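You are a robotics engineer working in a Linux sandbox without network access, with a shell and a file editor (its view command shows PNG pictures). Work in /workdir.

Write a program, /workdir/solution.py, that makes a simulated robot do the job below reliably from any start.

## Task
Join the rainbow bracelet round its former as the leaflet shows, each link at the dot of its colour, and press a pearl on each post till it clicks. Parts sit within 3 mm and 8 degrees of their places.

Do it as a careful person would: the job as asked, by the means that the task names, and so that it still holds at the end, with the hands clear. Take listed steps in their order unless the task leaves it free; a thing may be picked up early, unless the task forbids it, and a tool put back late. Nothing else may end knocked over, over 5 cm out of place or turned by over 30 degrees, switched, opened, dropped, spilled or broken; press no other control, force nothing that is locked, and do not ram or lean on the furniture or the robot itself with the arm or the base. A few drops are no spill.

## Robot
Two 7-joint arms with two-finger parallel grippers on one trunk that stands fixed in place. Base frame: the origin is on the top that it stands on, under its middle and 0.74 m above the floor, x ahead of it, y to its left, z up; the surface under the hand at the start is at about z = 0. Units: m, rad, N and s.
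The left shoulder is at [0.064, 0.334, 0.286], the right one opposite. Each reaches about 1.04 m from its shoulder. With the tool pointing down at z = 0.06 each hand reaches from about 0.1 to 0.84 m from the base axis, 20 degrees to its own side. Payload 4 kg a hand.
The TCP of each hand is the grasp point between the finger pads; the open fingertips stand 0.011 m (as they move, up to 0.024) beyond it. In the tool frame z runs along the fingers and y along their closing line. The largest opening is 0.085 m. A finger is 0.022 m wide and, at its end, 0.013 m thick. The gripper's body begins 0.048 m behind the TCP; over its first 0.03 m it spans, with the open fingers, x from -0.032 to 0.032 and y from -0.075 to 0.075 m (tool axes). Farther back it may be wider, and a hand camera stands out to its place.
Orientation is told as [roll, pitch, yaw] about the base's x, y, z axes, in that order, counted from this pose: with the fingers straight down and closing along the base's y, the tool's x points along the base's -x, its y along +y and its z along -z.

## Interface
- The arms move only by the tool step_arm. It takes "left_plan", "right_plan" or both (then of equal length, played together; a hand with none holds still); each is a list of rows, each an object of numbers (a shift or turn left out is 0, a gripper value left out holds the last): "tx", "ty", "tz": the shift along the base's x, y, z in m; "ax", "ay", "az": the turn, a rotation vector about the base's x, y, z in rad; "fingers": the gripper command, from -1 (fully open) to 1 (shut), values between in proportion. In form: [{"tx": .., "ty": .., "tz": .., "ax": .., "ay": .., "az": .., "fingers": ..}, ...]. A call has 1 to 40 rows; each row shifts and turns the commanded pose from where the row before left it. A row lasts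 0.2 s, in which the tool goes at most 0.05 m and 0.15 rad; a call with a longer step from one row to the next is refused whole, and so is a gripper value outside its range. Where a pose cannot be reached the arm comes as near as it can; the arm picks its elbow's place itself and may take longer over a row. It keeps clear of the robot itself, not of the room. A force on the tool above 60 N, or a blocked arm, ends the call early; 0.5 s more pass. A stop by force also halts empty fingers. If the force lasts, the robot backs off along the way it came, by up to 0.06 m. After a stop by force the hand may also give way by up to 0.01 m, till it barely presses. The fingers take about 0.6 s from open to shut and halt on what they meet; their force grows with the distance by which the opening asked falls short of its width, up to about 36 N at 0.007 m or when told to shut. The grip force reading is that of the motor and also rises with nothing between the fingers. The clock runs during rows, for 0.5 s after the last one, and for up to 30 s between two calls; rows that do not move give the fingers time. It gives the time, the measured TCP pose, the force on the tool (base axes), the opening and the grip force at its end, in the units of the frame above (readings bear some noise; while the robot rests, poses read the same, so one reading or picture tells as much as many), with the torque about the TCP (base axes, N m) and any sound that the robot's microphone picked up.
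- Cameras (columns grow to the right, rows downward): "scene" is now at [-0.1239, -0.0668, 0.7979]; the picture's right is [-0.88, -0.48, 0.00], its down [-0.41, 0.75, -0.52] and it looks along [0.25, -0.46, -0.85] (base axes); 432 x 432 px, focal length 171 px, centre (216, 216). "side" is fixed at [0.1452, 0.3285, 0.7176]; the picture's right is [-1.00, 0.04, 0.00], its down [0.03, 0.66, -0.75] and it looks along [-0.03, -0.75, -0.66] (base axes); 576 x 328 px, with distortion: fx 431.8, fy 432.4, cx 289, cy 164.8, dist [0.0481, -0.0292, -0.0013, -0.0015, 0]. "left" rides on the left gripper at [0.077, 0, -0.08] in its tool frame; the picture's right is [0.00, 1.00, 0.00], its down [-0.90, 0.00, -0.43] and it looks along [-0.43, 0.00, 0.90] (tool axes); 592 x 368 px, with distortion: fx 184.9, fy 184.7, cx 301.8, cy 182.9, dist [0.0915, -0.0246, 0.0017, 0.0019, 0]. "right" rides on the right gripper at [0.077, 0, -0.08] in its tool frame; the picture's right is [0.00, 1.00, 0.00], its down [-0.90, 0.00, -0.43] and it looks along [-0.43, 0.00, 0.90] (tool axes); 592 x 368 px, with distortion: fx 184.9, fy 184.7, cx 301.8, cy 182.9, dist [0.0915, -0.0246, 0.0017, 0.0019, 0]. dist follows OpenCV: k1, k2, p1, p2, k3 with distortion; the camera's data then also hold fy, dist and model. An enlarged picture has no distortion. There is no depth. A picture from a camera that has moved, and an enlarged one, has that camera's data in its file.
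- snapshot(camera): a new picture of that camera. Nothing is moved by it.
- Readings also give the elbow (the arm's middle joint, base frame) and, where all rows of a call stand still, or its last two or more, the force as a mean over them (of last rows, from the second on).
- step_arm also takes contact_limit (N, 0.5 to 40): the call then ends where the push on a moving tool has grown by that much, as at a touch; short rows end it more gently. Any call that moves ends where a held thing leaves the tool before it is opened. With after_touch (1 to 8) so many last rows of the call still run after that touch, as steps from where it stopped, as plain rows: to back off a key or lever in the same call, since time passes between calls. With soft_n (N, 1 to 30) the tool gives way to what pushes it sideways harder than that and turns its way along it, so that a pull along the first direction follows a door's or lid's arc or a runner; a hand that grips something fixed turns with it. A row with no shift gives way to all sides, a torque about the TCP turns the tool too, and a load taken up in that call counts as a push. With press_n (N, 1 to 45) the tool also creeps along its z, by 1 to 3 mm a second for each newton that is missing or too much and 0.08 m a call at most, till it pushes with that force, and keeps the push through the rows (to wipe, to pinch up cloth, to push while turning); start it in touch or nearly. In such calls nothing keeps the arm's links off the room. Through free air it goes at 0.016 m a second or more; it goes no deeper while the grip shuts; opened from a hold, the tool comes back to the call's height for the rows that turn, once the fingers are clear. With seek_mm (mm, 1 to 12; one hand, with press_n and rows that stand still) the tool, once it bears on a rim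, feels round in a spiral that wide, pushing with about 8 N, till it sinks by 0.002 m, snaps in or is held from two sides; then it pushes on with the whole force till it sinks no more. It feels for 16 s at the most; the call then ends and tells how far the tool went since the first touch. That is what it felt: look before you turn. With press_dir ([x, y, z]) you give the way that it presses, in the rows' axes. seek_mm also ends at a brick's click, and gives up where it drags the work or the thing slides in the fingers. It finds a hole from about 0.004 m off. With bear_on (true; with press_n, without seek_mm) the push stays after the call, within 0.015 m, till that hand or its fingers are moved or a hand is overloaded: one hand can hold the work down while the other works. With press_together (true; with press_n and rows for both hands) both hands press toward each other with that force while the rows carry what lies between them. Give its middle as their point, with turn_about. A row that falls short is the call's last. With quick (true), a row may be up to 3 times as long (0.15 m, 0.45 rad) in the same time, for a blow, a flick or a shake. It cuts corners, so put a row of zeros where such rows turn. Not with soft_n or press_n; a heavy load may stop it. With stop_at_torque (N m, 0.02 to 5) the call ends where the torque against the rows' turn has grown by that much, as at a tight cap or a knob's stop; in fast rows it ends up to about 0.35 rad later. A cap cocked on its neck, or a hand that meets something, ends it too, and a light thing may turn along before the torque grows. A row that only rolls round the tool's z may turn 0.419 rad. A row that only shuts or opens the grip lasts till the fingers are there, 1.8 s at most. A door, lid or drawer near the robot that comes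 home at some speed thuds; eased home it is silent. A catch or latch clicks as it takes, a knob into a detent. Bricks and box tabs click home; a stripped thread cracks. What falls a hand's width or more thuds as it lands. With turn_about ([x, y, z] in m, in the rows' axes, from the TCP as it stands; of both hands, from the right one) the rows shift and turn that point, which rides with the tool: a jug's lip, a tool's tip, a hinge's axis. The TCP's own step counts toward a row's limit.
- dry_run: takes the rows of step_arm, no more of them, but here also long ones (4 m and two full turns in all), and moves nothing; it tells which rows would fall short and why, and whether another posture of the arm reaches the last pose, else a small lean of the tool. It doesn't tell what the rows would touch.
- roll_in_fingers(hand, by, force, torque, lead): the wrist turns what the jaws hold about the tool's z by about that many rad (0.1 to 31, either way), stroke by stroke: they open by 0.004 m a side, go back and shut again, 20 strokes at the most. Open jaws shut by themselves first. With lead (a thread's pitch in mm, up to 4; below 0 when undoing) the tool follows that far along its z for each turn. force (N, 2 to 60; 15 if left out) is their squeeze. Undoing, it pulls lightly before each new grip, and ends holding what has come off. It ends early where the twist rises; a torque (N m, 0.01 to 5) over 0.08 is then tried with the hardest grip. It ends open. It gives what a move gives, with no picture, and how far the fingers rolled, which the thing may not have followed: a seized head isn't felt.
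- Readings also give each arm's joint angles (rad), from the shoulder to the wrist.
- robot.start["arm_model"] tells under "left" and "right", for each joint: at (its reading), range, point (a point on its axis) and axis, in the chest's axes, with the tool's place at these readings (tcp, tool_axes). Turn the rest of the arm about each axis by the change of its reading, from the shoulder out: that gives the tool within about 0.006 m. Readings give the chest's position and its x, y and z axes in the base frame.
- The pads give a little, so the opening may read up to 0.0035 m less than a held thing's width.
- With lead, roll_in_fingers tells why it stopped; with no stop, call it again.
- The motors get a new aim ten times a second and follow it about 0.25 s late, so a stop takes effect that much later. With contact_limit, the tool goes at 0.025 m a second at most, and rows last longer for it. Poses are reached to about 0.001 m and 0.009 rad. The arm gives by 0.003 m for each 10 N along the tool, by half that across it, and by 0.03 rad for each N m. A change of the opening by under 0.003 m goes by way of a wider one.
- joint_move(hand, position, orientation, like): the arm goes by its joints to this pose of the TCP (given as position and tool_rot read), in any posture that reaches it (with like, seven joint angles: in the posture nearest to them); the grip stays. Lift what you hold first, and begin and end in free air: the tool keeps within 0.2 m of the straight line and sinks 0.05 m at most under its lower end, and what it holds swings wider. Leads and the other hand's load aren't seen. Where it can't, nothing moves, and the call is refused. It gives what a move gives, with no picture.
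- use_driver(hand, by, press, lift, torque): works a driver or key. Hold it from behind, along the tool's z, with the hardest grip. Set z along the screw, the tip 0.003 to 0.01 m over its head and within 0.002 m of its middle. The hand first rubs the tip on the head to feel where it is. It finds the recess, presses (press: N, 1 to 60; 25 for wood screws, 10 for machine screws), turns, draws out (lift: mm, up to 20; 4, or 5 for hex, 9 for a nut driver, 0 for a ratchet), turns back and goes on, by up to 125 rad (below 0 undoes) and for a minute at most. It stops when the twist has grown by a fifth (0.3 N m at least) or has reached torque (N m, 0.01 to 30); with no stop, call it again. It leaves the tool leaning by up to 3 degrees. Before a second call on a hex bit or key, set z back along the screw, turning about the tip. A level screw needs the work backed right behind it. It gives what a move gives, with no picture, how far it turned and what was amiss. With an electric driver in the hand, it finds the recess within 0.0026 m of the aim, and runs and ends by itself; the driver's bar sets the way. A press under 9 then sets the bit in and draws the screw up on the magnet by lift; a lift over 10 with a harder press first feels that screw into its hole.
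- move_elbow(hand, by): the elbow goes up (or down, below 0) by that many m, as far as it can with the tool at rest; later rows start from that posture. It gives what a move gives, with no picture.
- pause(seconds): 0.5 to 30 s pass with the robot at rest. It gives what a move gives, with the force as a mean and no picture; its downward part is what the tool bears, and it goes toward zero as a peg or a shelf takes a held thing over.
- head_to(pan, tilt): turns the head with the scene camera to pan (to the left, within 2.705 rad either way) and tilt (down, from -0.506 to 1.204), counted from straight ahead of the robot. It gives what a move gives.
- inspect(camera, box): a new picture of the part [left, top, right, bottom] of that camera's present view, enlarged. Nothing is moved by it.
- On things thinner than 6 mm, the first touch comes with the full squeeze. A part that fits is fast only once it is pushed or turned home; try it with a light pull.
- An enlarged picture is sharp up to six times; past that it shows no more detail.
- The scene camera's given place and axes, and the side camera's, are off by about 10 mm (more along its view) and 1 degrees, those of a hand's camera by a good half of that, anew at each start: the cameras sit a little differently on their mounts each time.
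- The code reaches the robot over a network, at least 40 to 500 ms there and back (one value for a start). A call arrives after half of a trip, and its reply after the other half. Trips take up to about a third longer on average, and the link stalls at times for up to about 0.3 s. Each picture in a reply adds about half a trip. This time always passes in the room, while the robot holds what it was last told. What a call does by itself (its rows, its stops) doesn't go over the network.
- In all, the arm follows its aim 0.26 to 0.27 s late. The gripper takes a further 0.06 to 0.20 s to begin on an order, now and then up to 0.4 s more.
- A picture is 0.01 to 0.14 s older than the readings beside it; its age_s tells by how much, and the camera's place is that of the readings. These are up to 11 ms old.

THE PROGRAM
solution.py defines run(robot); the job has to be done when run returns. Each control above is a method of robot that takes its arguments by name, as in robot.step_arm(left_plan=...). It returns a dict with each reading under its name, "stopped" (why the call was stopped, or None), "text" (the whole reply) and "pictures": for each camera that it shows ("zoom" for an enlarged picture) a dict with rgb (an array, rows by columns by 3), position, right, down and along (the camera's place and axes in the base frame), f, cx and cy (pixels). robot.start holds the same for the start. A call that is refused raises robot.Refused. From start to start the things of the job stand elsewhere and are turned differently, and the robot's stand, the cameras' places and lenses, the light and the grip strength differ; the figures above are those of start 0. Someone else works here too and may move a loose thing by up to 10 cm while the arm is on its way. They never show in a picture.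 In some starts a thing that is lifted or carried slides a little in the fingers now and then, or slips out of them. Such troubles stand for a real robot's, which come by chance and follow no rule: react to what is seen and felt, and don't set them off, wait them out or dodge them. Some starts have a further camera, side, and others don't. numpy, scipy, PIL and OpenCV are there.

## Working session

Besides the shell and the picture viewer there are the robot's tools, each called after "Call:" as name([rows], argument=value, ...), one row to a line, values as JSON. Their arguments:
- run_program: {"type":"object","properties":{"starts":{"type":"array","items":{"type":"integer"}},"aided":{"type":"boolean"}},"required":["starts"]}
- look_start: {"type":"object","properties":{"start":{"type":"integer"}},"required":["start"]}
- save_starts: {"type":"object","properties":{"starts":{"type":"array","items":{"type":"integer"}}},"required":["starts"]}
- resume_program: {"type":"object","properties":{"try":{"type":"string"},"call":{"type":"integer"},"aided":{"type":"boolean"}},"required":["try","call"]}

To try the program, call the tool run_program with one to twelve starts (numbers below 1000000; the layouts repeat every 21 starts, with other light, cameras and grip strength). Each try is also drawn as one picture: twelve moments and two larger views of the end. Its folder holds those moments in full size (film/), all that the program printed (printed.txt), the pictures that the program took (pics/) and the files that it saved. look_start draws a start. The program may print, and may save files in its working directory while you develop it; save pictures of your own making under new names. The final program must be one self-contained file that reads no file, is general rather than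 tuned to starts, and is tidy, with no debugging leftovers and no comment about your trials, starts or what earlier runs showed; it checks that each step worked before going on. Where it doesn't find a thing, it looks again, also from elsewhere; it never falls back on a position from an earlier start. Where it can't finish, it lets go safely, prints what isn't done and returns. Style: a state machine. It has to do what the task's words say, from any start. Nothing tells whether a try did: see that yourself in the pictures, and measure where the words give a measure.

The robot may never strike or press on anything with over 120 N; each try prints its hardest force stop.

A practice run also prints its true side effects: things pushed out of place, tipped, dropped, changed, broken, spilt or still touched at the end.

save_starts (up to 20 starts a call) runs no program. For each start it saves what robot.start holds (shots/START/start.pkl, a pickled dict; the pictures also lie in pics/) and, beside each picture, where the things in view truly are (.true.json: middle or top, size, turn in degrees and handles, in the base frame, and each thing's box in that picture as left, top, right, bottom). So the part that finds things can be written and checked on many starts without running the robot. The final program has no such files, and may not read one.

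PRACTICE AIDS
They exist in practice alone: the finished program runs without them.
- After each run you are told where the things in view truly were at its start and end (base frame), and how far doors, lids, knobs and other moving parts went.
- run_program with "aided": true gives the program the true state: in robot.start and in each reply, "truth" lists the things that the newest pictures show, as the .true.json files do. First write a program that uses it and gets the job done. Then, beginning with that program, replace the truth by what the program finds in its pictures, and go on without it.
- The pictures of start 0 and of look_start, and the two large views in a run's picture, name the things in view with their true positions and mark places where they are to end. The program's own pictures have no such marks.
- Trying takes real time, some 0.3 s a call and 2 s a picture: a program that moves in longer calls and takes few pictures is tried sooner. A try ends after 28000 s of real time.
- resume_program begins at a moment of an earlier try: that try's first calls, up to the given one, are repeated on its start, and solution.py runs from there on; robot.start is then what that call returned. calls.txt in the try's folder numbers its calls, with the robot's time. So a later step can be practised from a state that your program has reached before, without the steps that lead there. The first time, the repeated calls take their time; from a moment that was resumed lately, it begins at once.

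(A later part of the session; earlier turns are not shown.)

```bash
cd /workdir; wc -l dev/src/*.py; ls; ls runs 2>/dev/null | tail -5
```

```text
   301 dev/src/10_base.py
   249 dev/src/20_vision.py
   141 dev/src/22_finding.py
    69 dev/src/25_arm.py
   227 dev/src/30_hand.py
   167 dev/src/40_scene.py
   314 dev/src/50_planner.py
   205 dev/src/55_lookout.py
   390 dev/src/60_job.py
  2063 total
dev
my
pics
runs
shots
solution.py
start0
tools_lay.py
030_start51
031_start47
031_start51
031_start52
031_start53
```

```bash
cd /workdir; cat dev/src/10_base.py dev/src/20_vision.py
```

```text
"""Builds the rainbow bracelet on its former and caps each post with a pearl.

The job is a state machine (class Job). One hand does the work, the other is parked. The hand's
camera is calibrated on the former's dots. Every part is located by fitting its shape to the
edges in enlarged pictures: before the pick, again in the fingers, and once more where it was put.
"""
import contextlib
import functools
import itertools
from collections import Counter, namedtuple

import cv2
import numpy as np
from scipy.optimize import least_squares
from scipy.spatial.transform import Rotation

MM = 0.001
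DEG = np.pi / 180
UP = np.array([0.0, 0.0, 1.0])

# The kit. Seen from above, the colours run clockwise round the former.
RING_COLOURS = ("red", "orange", "yellow", "green", "blue", "purple")
POST_COLOURS = ("red", "yellow", "blue")
LEAFLET_ORDER = ("blue", "yellow", "orange", "green", "purple")
RING_RADIUS = 36 * MM
CHORD_RADIUS = RING_RADIUS * np.cos(30 * DEG)
DOT_RING, DOT_RADIUS = 52 * MM, 5.5 * MM
DISC_RADIUS, DISC_HEIGHT = 66 * MM, 12.3 * MM
BOSS_RADIUS, BOSS_HEIGHT = 27.5 * MM, 6 * MM
PIN_HEIGHT = 3 * MM
LINK_HALF_WIDTH, LINK_HEIGHT, TAB_HEIGHT, BODY_ANGLE = 5.95 * MM, 20.7 * MM, 10.5 * MM, 18 * DEG
POST_RADIUS, POST_TIP_RADIUS, POST_HEIGHT, HOLE_RADIUS = 2.5 * MM, 1.5 * MM, 29 * MM, 3 * MM
PEARL_RADIUS, PEARL_HEIGHT, PEARL_HOLE_RADIUS = 6.66 * MM, 11.3 * MM, 2.7 * MM
PEARL_SEAT_HEIGHT, CLICK_TRAVEL = 21.3 * MM, 1.5 * MM
BRACELET_TOP = DISC_HEIGHT + PEARL_SEAT_HEIGHT + PEARL_HEIGHT
FELT_HEIGHT = 5 * MM
LEAFLET_WIDTH, LEAFLET_HEIGHT, LEAFLET_DEPTH, LEAFLET_LEAN = 0.42, 0.265, 0.195, 27 * DEG

# Colour: first hue, last hue (degrees), least saturation.
HUES = {"red": (340, 9, 0.42), "orange": (10, 25, 0.56), "yellow": (39, 62, 0.40), "green": (95, 165, 0.27),
        "blue": (216, 242, 0.36), "purple": (248, 300, 0.26), "wood": (20, 40, 0.32)}


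# ---------------------------------------------------------------- poses (4 x 4 matrices)

def rotation(vector):
    return Rotation.from_rotvec(vector).as_matrix()


def pose(position=(0, 0, 0), axes=np.eye(3)):
    matrix = np.eye(4)
    matrix[:3, :3], matrix[:3, 3] = axes, position
    return matrix


def shift(x=0.0, y=0.0, z=0.0):
    return pose((x, y, z))


def turn(x=0.0, y=0.0, z=0.0):
    return pose(axes=rotation([x, y, z]))


def inverse(matrix):
    return pose(-matrix[:3, :3].T @ matrix[:3, 3], matrix[:3, :3].T)


def apply(matrix, points):
    return np.asarray(points) @ matrix[:3, :3].T + matrix[:3, 3]


def carried(matrices, points):
    """The points under each of many poses."""
    return points @ matrices[:, :3, :3].transpose(0, 2, 1) + matrices[:, None, :3, 3]


def difference(start, end):
    """The shift and the rotation vector that lead from one pose to another, in base axes; also for many pairs."""
    axes = end[..., :3, :3] @ np.swapaxes(start[..., :3, :3], -1, -2)
    skew = axes[..., [2, 0, 1], [1, 2, 0]] - axes[..., [1, 2, 0], [2, 0, 1]]
    angle = np.arctan2(norm(skew), np.einsum("...ii", axes) - 1)
    return end[..., :3, 3] - start[..., :3, 3], unit(skew) * angle[..., None]


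def interpolate(start, end, length, angle):
    """Poses after start up to end, at most that length and angle apart."""
    move, spin = difference(start, end)
    count = int(max(1, np.ceil(norm(move) / length), np.ceil(norm(spin) / angle)))
    return [pose(start[:3, 3] + move * k / count, rotation(spin * k / count) @ start[:3, :3])
            for k in range(1, count + 1)]


def norm(vectors):
    return np.sqrt(np.einsum("...i,...i", vectors, vectors))


def unit(vectors):
    return vectors / (norm(vectors)[..., None] + 1e-12)


def polar(radius, angle, z=0.0):
    radius, angle, z = np.broadcast_arrays(radius, angle, z)
    return np.stack([radius * np.cos(angle), radius * np.sin(angle), z], -1)


def bearing(vector):
    return np.arctan2(vector[1], vector[0])


def wrap(angle):
    return (angle + np.pi) % (2 * np.pi) - np.pi


def tilt(matrix):
    return np.arccos(np.clip(matrix[2, 2], -1, 1))


def outside(a, b):
    """Signed distance to what two shapes have in common, whose faces meet at right angles."""
    return np.sqrt(np.maximum(a, 0) ** 2 + np.maximum(b, 0) ** 2) + np.minimum(np.maximum(a, b), 0)


def prism_distance(flat, z, bottom, top):
    """Signed distance to an upright prism, given the signed distance to its ground plan."""
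    return outside(flat, np.maximum(bottom - z, z - top))


def cylinder_distance(points, centre, radius, bottom, top):
    return prism_distance(norm(points[..., :2] - centre[:2]) - radius, points[..., 2], bottom, top)


def box_distance(points, centre, half_sizes):
    x, y, z = np.moveaxis(np.abs(points - centre) - half_sizes, -1, 0)
    return outside(outside(x, y), z)


def capsule_distance(points, start, end, radius):
    along = np.clip((points - start) @ (end - start) / ((end - start) @ (end - start)), 0, 1)
    return norm(points - start - along[..., None] * (end - start)) - radius


# ---------------------------------------------------------------- shapes of the parts

# A way to hold a part: the closing line, the point held, the width there, how far the fingers' lowest corner
# stays over the foot of the upright part (None: only for a part that has fallen over), how much less good it
# is than the best grip, and by how many mm the fingers may be set aside and higher. Nips hold it with the very
# corner of the pads, where room is scarce: mm up from the point, in from the pad's side, and in from its tip.
Grip = namedtuple("Grip", "axis point width low cost variants nips", defaults=[()])
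SHIFTED = ((0, 0), (0, 2), (3.5, 0), (-3.5, 0))


class LinkShape:
    """An arc of the ring. Origin: at its foot, midway between its posts or holes; x points outward."""

    middle = np.array([2.4 * MM, 0, LINK_HEIGHT / 2])
    arc_centre = np.array([-CHORD_RADIUS, 0, 0])
    joints = np.array([[0, -RING_RADIUS / 2, 0], [0, RING_RADIUS / 2, 0]])

    def __init__(self, has_posts):
        self.has_posts = has_posts
        self.tab = (0.0, TAB_HEIGHT) if has_posts else (TAB_HEIGHT, LINK_HEIGHT)
        self.radii = (RING_RADIUS - LINK_HALF_WIDTH, RING_RADIUS + LINK_HALF_WIDTH)
        self.resting_rolls = np.array([0, -90, 102, 145] if has_posts else [0, -90, 73, 180]) * DEG
        self.fixed_curves = self._fixed_curves()
        self.pieces = self._convex_pieces()
        self.corners = np.concatenate(self.pieces)
        self.radius = norm(self.corners - self.middle).max()
        length = RING_RADIUS + 2 * LINK_HALF_WIDTH
        across = Grip([1, 0, 0], [3.6 * MM, 0, LINK_HEIGHT], 14.4 * MM, 8.5 * MM, 0.5 * has_posts, SHIFTED)
        by_posts = Grip([0, 1, 0], [0, 0, 21 * MM], RING_RADIUS + 2 * POST_RADIUS, 13 * MM, 0.0, SHIFTED,
                        [(up, inset, inset) for up in (2, 4) for inset in (2.5, 3.2, 4, 5.5)])
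        by_low_ends = Grip([0, 1, 0], [0, 0, 7 * MM], length, None, 0.0, SHIFTED)
        by_high_ends = Grip([0, 1, 0], [0, 0, 17 * MM], length, 10.5 * MM, 0.0, SHIFTED)
        self.grips = [across, by_posts, by_low_ends] if has_posts else [across, by_high_ends]

    def _on_arc(self, radius, angle, z):
        return self.arc_centre + polar(radius, angle, z)

    def _fixed_curves(self):
        curves = [self._on_arc(radius, np.linspace(-BODY_ANGLE, BODY_ANGLE, 15), z)
                  for radius in self.radii for z in (0, LINK_HEIGHT)]
        step_end = LINK_HEIGHT if self.has_posts else 0.0
        for side, joint in zip((-1, 1), self.joints):
            for z in self.tab:
                curves += [self._on_arc(radius, side * np.linspace(BODY_ANGLE, 30 * DEG, 7), z) for radius in self.radii]
                curves.append(joint + polar(LINK_HALF_WIDTH, side * np.linspace(30, 210, 17) * DEG, z))
            curves += [self._on_arc(np.linspace(*self.radii, 9), side * BODY_ANGLE, z) for z in (step_end, TAB_HEIGHT)]
            curves += [self._on_arc(radius, side * BODY_ANGLE, np.linspace(step_end, TAB_HEIGHT, 9)) for radius in self.radii]
            if not self.has_posts:
                curves += [joint + polar(HOLE_RADIUS, np.linspace(0, 2 * np.pi, 21), z) for z in self.tab]
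        return curves

    def _convex_pieces(self):
        def sector(first, last, heights):
            return np.array([self._on_arc(r, a, z) for r in self.radii for a in (first, last) for z in heights])

        cuts = np.linspace(-BODY_ANGLE, BODY_ANGLE, 4)
        pieces = [sector(a, b, (0, LINK_HEIGHT)) for a, b in zip(cuts, cuts[1:])]
        for side, joint in zip((-1, 1), self.joints):
            end = [joint + polar(LINK_HALF_WIDTH, side * np.linspace(30, 210, 7) * DEG, z) for z in self.tab]
            pieces.append(np.concatenate([sector(side * BODY_ANGLE, side * 30 * DEG, self.tab)] + end))
            if self.has_posts:
                pieces.append(np.concatenate([joint + polar(POST_RADIUS, np.arange(8) * 45 * DEG, z)
                                              for z in (TAB_HEIGHT, POST_HEIGHT)]))
        return pieces

    @property
    def coloured_pieces(self):
        return [piece for piece in self.pieces if piece[:, 2].max() <= LINK_HEIGHT]

    def distance(self, points):
        x, y, z = points[..., 0], np.abs(points[..., 1]), points[..., 2]
        radius, angle = np.hypot(x + CHORD_RADIUS, y), np.arctan2(y, x + CHORD_RADIUS)
        band, from_joint = np.abs(radius - RING_RADIUS) - LINK_HALF_WIDTH, np.hypot(x, y - RING_RADIUS / 2)
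        tabs = prism_distance(np.where(angle < 30 * DEG, band, from_joint - LINK_HALF_WIDTH), z, *self.tab)
        body = prism_distance(np.maximum(band, (angle - BODY_ANGLE) * radius), z, 0, LINK_HEIGHT)
        if self.has_posts:
            return np.minimum(np.minimum(tabs, body), prism_distance(from_joint - POST_RADIUS, z, 0, POST_HEIGHT - MM))
        return np.maximum(np.minimum(tabs, body), HOLE_RADIUS - from_joint)

    def contour(self, eye):
        """The edges seen from eye: points, tangents, and which of them border on the link's colour."""
        def grazes(centre, radius):
            slant = np.arccos(min(radius / norm((eye - centre)[:2]), 1))
            return wrap(bearing(eye - centre) + np.array([-slant, slant]))

        curves, steel = list(self.fixed_curves), []
        curves += [self._on_arc(self.radii[1], angle, np.linspace(0, LINK_HEIGHT, 17) if abs(angle) < BODY_ANGLE else np.linspace(*self.tab, 9))
                   for angle in grazes(self.arc_centre, self.radii[1]) if abs(angle) < 30 * DEG]
        for joint in self.joints:
            curves += [joint + polar(LINK_HALF_WIDTH, angle, np.linspace(*self.tab, 9))
                       for angle in grazes(joint, LINK_HALF_WIDTH) if abs(wrap(angle * np.sign(joint[1]) - 120 * DEG)) < 90 * DEG]
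            if self.has_posts:
                steel += [joint + polar(POST_RADIUS, angle, np.linspace(TAB_HEIGHT, POST_HEIGHT - MM, 13))
                          for angle in grazes(joint, POST_RADIUS)]
                steel.append(joint + polar(POST_TIP_RADIUS, np.linspace(0, 2 * np.pi, 11), POST_HEIGHT))
        points = np.concatenate([(c[1:] + c[:-1]) / 2 for c in curves + steel])
        tangents = unit(np.concatenate([c[1:] - c[:-1] for c in curves + steel]))
        coloured = np.arange(len(points)) < sum(len(c) - 1 for c in curves)
        sight = points[:, None] + unit(eye - points)[:, None] * (np.geomspace(0.6, 50, 24) * MM)[:, None]
        seen = self.distance(sight).min(1) > -0.15 * MM
        return points[seen], tangents[seen], coloured[seen]


class PearlShape:
    """A rounded barrel with its hole below. Origin: the middle of its foot."""

    middle = np.array([0, 0, PEARL_HEIGHT / 2])
    profile = np.array([[4.68, 0], [5.6, 0.7], [6.2, 1.6], [6.56, 3], [6.66, 5], [6.61, 7], [6.4, 8.2], [5.95, 9.2],
                        [5.2, 10.1], [4.27, 10.7], [2.54, 11.15], [0, 11.3]]) * MM
    radius = 8 * MM
    grips = [Grip([0, 1, 0], [0, 0, 6 * MM], 2 * PEARL_RADIUS, 1.8 * MM, 0.0, ((0, 0), (0, 1.2), (2, 0), (-2, 0)),
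                  [(-0.4, 3, 1.5), (-0.4, 2.6, 1.4)])]

    def __init__(self):
        self.corners = np.concatenate([polar(r, np.arange(12) * 30 * DEG, z) for r, z in self.profile])

    def distance(self, points):
        rounding = 2.5 * MM
        return cylinder_distance(points, np.zeros(2), PEARL_RADIUS - rounding, rounding, PEARL_HEIGHT - rounding) - rounding

    def farthest(self, directions):
        """The point that stands out most in each direction."""
        support = np.stack([norm(directions[:, :2]), directions[:, 2]], 1) @ self.profile.T
        radius, z = self.profile[support.argmax(1)].T
        return polar(radius, np.arctan2(directions[:, 1], directions[:, 0]), z)

    def contour(self, eye):
        sight = unit(eye - self.middle)
        across = unit(np.cross(sight, UP + [1e-3, 0, 0]))
        angles = np.arange(60)[:, None] * 6 * DEG
        normals = np.cos(angles) * across + np.sin(angles) * np.cross(sight, across)
        points, tangents = self.farthest(normals), np.cross(normals, sight)
        if sight[2] < -0.3:
            points = np.vstack([points, polar(PEARL_HOLE_RADIUS, angles[::4, 0])])
            tangents = np.vstack([tangents, polar(1.0, angles[::4, 0] + 90 * DEG)])
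        return points, tangents, np.zeros(len(points), bool)


POST_LINK, HOLE_LINK, PEARL = LinkShape(True), LinkShape(False), PearlShape()


def shape_of(kind):
    return PEARL if kind == "pearl" else POST_LINK if kind in POST_COLOURS else HOLE_LINK


def dot_places(former):
    return apply(former, polar(DOT_RING, -60 * DEG * np.arange(6)))


def seat_of(former, colour):
    return former @ turn(z=-60 * DEG * RING_COLOURS.index(colour)) @ shift(x=CHORD_RADIUS)


def pearl_seats(former):
    return [former @ pose(polar(RING_RADIUS, (30 - 60 * post) * DEG, PEARL_SEAT_HEIGHT)) for post in range(6)]


def resting(shape, place, floor):
    """The pose, moved up or down so that the part stands on a floor of that height."""
    return shift(z=floor - apply(place, shape.corners)[:, 2].min()) @ place


# ---------------------------------------------------------------- pictures

class View:
    """A picture with its camera. The mount (shift, rotation vector) corrects the camera's told pose."""

    def __init__(self, picture, mount=np.zeros(6)):
        self.rgb = np.ascontiguousarray(picture["rgb"])
        self.height, self.width = self.rgb.shape[:2]
        left, _, right = np.linalg.svd(np.array([picture["right"], picture["down"], picture["along"]]).T)
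        self.told = pose(picture["position"], left @ right)
        self.focal = np.array([picture["f"], picture.get("fy") or picture["f"]])
        self.centre = np.array([picture["cx"], picture["cy"]]) - 0.5
        self.distortion = np.zeros(5) if picture.get("dist") is None else np.array(picture["dist"], float)
        self._hsv = self._gradients = None
        self.tool = None
        self.screens = []  # Tests of which points the hand and its load hide.
        self.remount(mount)

    def remount(self, mount):
        self.camera = self.told @ pose(mount[:3], rotation(mount[3:]))
        self.eye = self.camera[:3, 3]

    def project(self, points):
        """Pixels of points; those behind the camera land far outside the picture."""
        local = (np.asarray(points) - self.eye) @ self.camera[:3, :3]
        ahead = local[..., 2] > 0.3 * norm(local)
        depth = np.where(ahead, local[..., 2], 1.0)
        x, y = local[..., 0] / depth, local[..., 1] / depth
        if self.distortion.any():
            k1, k2, p1, p2, k3 = self.distortion
            r2 = x * x + y * y
            ahead = ahead & (r2 < 4.0)
            gain = 1 + r2 * (k1 + r2 * (k2 + r2 * k3))
            x, y = x * gain + 2 * p1 * x * y + p2 * (r2 + 2 * x * x), y * gain + p1 * (r2 + 2 * y * y) + 2 * p2 * x * y
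        return np.where(ahead[..., None], np.stack([x, y], -1) * self.focal + self.centre, -1e4)

    def rays(self, pixels):
        flat = (np.asarray(pixels, float).reshape(-1, 1, 2) - self.centre) / self.focal
        flat = cv2.undistortPoints(flat, np.eye(3), self.distortion).reshape(np.shape(pixels))
        return unit(np.concatenate([flat, np.ones_like(flat[..., :1])], -1)) @ self.camera[:3, :3].T

    def on_plane(self, pixels, z):
        rays = self.rays(pixels)
        return self.eye + rays * ((z - self.eye[2]) / np.minimum(rays[..., 2], -0.02))[..., None]

    def off_sight(self, points, target):
        """How far points are from the line of sight to a target."""
        return norm(np.cross(points - self.eye, unit(target - self.eye)))

    def pixels_per_metre(self, point):
        return self.focal[0] / max((point - self.eye) @ self.camera[:3, 2], 0.02)

    def box_round(self, point, span):
        """The part of the picture round a point that shows about span metres from top to bottom."""
        size = np.array([self.width, self.height])
        half = size / 2 * np.clip(span * self.pixels_per_metre(point) / self.height, 1 / 6, 1)
        centre = np.clip(self.project(point), half, size - half)
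        return np.round(np.r_[centre - half, centre + half]).astype(int).tolist()

    def contains(self, pixels, border=2):
        return ((pixels >= border) & (pixels < np.array([self.width, self.height]) - 1 - border)).all(-1)

    @staticmethod
    def sample(image, pixels):
        pixels = np.asarray(pixels, np.float32)
        if pixels.ndim == 2:
            return View.sample(image, pixels[None])[0]
        return cv2.remap(image, pixels[..., 0], pixels[..., 1], cv2.INTER_LINEAR)

    @property
    def hsv(self):
        if self._hsv is None:
            self._hsv = cv2.cvtColor(cv2.GaussianBlur(self.rgb.astype(np.float32) / 255, (0, 0), 0.6), cv2.COLOR_RGB2HSV)
        return self._hsv

    def mask(self, colour, pale=False):
        """The pixels of a colour; with pale also those that glare has thinned, unless they could be wood."""
        first, last, saturation = HUES[colour]
        hue, sat, value = cv2.split(self.hsv)
        if pale:
            saturation = np.where((hue > 21) & (hue < 44), saturation, 0.7 * saturation)
        return (((hue - first) % 360 <= (last - first) % 360) & (sat > saturation) & (sat * value > 0.06)).astype(np.uint8)

    def edges(self, pixels, normals, reach):
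        """Along each normal: the offsets tried, and the strength (0 to 1) of a like-directed edge at each."""
        if self._gradients is None:
            image = cv2.GaussianBlur(np.log(self.rgb.astype(np.float32) + 40), (0, 0), 1.0)
            self._gradients = [cv2.Sobel(image, cv2.CV_32F, dx, 1 - dx, scale=1 / 8) for dx in (1, 0)]
        step = 0.5
        offsets = np.arange(-np.ceil(reach / step) - 1, np.ceil(reach / step) + 2) * step
        places = pixels[:, None] + normals[:, None] * offsets[:, None]
        gx, gy = (cv2.remap(g, *places.astype(np.float32).transpose(2, 0, 1), cv2.INTER_CUBIC) for g in self._gradients)
        nx, ny = normals.T[:, :, None, None]
        across, along = norm(gx * nx + gy * ny), norm(gy * nx - gx * ny)
        before, here, after = across[:, :-2], across[:, 1:-1], across[:, 2:]
        peak = (here > before) & (here >= after)
        fine = np.where(peak, 0.5 * (before - after) / np.minimum(before - 2 * here + after, -1e-9), 0)
        aligned = (here ** 2 / (here ** 2 + along[:, 1:-1] ** 2 + 1e-12)) ** 3
        return offsets[1:-1] + step * fine, peak * aligned * here ** 2 / (here ** 2 + 0.045 ** 2), places[:, 1:-1]


def match_edges(view, points, tangents, spread, allowed=None):
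    """For model edge points: their pixels, normals, the offset to the nearest edge seen, and its weight."""
    pixels = view.project(points)
    direction = view.project(points + 0.1 * MM * tangents) - pixels
    normals = unit(direction[:, ::-1] * [1, -1])
    offsets, strength, places = view.edges(pixels, normals, 2.5 * spread)
    if allowed is not None:
        strength = strength * allowed(places)
    likelihood = strength * np.exp(-0.5 * (offsets / spread) ** 2)
    total = likelihood.sum(1)
    sharp = likelihood ** 2
    usable = view.contains(pixels) & (norm(direction) > 0.02 * MM * view.pixels_per_metre(points.mean(0)))
    return pixels, normals, (sharp * offsets).sum(1) / (sharp.sum(1) + 1e-12), usable * total / (total + 0.25), usable


Fit = namedtuple("Fit", "pose score")
# How far from the model's edges (mm) the picture's edges are sought, round by round.
WIDEST_SEARCH = (2.5, 1.5, 1.0, 0.7, 0.5, 0.35, 0.25, 0.18, 0.18)
WIDE_SEARCH, NARROW_SEARCH = WIDEST_SEARCH[1:], WIDEST_SEARCH[4:]
# How far a part may be from a first guess: three shifts in mm and three turns in degrees.
ON_LEVEL_GROUND, ANYHOW = (3, 3, 0.3, 0.4, 0.4, 10), (4, 4, 4, 15, 15, 15)
IN_SEAT, ON_PINS = (1, 1, 0.6, 1.5, 1.5, 2), (0.5, 0.5, 0.2, 0.2, 0.2, 1.5)
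IN_FINGERS, TWISTED, SLID = (0.6, 0.3, 0.6, 1, 1.5, 1), (1.5, 0.5, 1.5, 6, 1.5, 6), (2, 0.5, 2, 4, 8, 4)


def fit_shape(views, kind, start, freedom, spreads=WIDE_SEARCH, others=(), axes=np.eye(3)):
    """Fit a part's edges to the pictures.

    freedom: how far the part may be from start, as three shifts (mm) and three turns (degrees) along
    the axes. others: parts that may stand before it. The score is the share of the part's edges that
    are seen where the fitted pose puts them.
    """
    shape, current = shape_of(kind), start.copy()
    stiffness = np.diag(1 / (np.array(freedom) * np.repeat([MM, DEG], 3))) @ np.kron(np.eye(2), axes.T)
    nearby = [None if kind == "pearl" else cv2.dilate(view.mask(kind, pale=True), np.ones((7, 7), np.uint8)).astype(np.float32)
              for view in views]
    score = 0.0
    for spread in spreads:
        outlines = []
        for view in views:
            points, tangents, coloured = shape.contour(apply(inverse(current), view.eye))
            keep = np.ones(len(points), bool)
            for hides in view.screens + [other.hides for other in others]:
                keep &= ~hides(apply(current, points), view.eye)
            outlines.append((points[keep], tangents[keep], coloured[keep]))
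        for _ in range(2):
            middle = apply(current, shape.middle)
            drift = np.r_[middle - apply(start, shape.middle), difference(start, current)[1]]
            rows, wanted, found, sought = [stiffness], [-stiffness @ drift], 0.0, 0
            for view, near, (points, tangents, coloured) in zip(views, nearby, outlines):
                if len(points) < 6:
                    continue
                points = apply(current, points)
                width = max(spread * MM * view.pixels_per_metre(middle), 0.9)
                allowed = None if near is None else (
                    lambda places: np.where(coloured[:, None], 0.15 + 0.85 * View.sample(near, places), 1.0))
                pixels, normals, offsets, weights, usable = match_edges(view, points, tangents @ current[:3, :3].T, width, allowed)
                slope = np.stack([((view.project(points + 0.1 * MM * axis) - pixels) * normals).sum(1)
                                  for axis in np.eye(3)], 1) / (0.1 * MM)
                scale = np.sqrt(weights) / (1.5 * width)
                rows.append(np.hstack([slope, np.cross(points - middle, slope)]) * scale[:, None])
                wanted.append(offsets * scale)
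                found, sought = found + weights.sum() / 0.8, sought + usable.sum()
            step = np.linalg.lstsq(np.vstack(rows), np.concatenate(wanted), rcond=None)[0]
            current = shift(*(middle + step[:3])) @ turn(*step[3:]) @ shift(*-middle) @ current
            score = found / max(sought, 20)
    return Fit(current, score)


def silhouette(view, pieces, part_pose):
    image = np.zeros((view.height, view.width), np.uint8)
    pixels = np.round(view.project(apply(part_pose, np.concatenate(pieces))) * 4).astype(np.int32)
    for corners in np.split(pixels, np.cumsum([len(piece) for piece in pieces])[:-1]):
        cv2.fillConvexPoly(image, cv2.convexHull(corners), 1, shift=2)
    return image


def blobs(mask, least=3):
    """Connected patches of a mask: centre, area and the patch's own mask."""
    count, labels, stats, centres = cv2.connectedComponentsWithStats(mask)
    return [(centres[k], stats[k, cv2.CC_STAT_AREA], labels == k) for k in range(1, count)
            if stats[k, cv2.CC_STAT_AREA] >= least]


def plane_area(view, pixel, z):
    """The area of the level plane z that one pixel covers."""
    a, b, c = view.on_plane(pixel + np.array([[0, 0], [1, 0], [0, 1]]), z)
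    return norm(np.cross(b - a, c - a))


# ---------------------------------------------------------------- the former

def find_former(view, z=DISC_HEIGHT):
    """The former's pose from its coloured dots, with the pixels of those seen; None if it isn't seen."""
    spots = []
    for index, colour in enumerate(RING_COLOURS):
        for centre, area, _ in blobs(view.mask(colour), 6):
            if 0.4 < area * plane_area(view, centre, z) / (np.pi * DOT_RADIUS ** 2) < 1.7:
                spots.append((index, centre, view.on_plane(centre, z)))
    wood, best, best_count = view.mask("wood").astype(np.float32), None, 2
    model = dot_places(np.eye(4))
    for (i, _, a), (j, _, b) in itertools.combinations(spots, 2):
        if i == j or abs(norm(b - a) / norm(model[j] - model[i]) - 1) > 0.15:
            continue
        guess = turn(z=bearing(b - a) - bearing(model[j] - model[i]))
        guess[:3, 3] = (a + b) / 2 - apply(guess, (model[i] + model[j]) / 2)
        places = dot_places(guess)
        seen = {k: centre for k, centre, place in spots if norm(place - places[k]) < 7 * MM}
        face = apply(guess, polar(DOT_RING, (30 + 60 * np.arange(6)) * DEG + 12 * DEG))
        if len(seen) > best_count and View.sample(wood, view.project(np.vstack([face, guess[:3, 3]]))).mean() > 0.4:
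            best, best_count = (guess, seen), len(seen)
    return best


def calibrate(sightings, former):
    """The camera's mount and the former's pose from (view, dots seen) pairs, and the misfit in pixels."""
    def unpack(x):
        for view, _ in sightings:
            view.remount(x[:6])
        return pose(x[6:9], rotation([0, 0, x[9]]))

    def prior(x):
        return 0.3 * np.r_[x[:3] / (6 * MM), x[3:6] / (0.7 * DEG), (x[8] - DISC_HEIGHT) / (3 * MM)]

    def centre_misfit(x):
        places = dot_places(unpack(x))
        return np.concatenate([view.project(places[k]) - pixel for view, dots in sightings for k, pixel in dots.items()] + [prior(x)])

    def rim_misfit(x, targets):
        points = apply(unpack(x), rims)
        return np.concatenate([((view.project(points) - pixels) * normals).sum(1) * weights
                               for (view, _), (pixels, normals, weights) in zip(sightings, targets)] + [prior(x)])

    angles = np.arange(24) * 15 * DEG
    rims = (dot_places(np.eye(4))[:, None] + polar(DOT_RADIUS, angles)).reshape(-1, 3)
    tangents = np.tile(polar(1.0, angles + 90 * DEG), (6, 1))
    x = np.r_[np.zeros(6), former[:3, 3], bearing(former[:3, 0])]
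    x = least_squares(centre_misfit, x, loss="soft_l1", f_scale=0.5, x_scale=0.01).x
    for spread in (2.0, 1.2):
        former, targets = unpack(x), []
        for view, dots in sightings:
            pixels, normals, offsets, weights, _ = match_edges(view, apply(former, rims), tangents @ former[:3, :3].T, spread)
            targets.append((pixels + normals * offsets[:, None], normals, (weights > 0.4) & np.repeat([k in dots for k in range(6)], 24)))
        solution = least_squares(rim_misfit, x, args=(targets,), loss="cauchy", f_scale=0.4, x_scale=0.01)
        x = solution.x
    return x[:6], unpack(x), np.median(np.abs(solution.fun[solution.fun != 0]))
```

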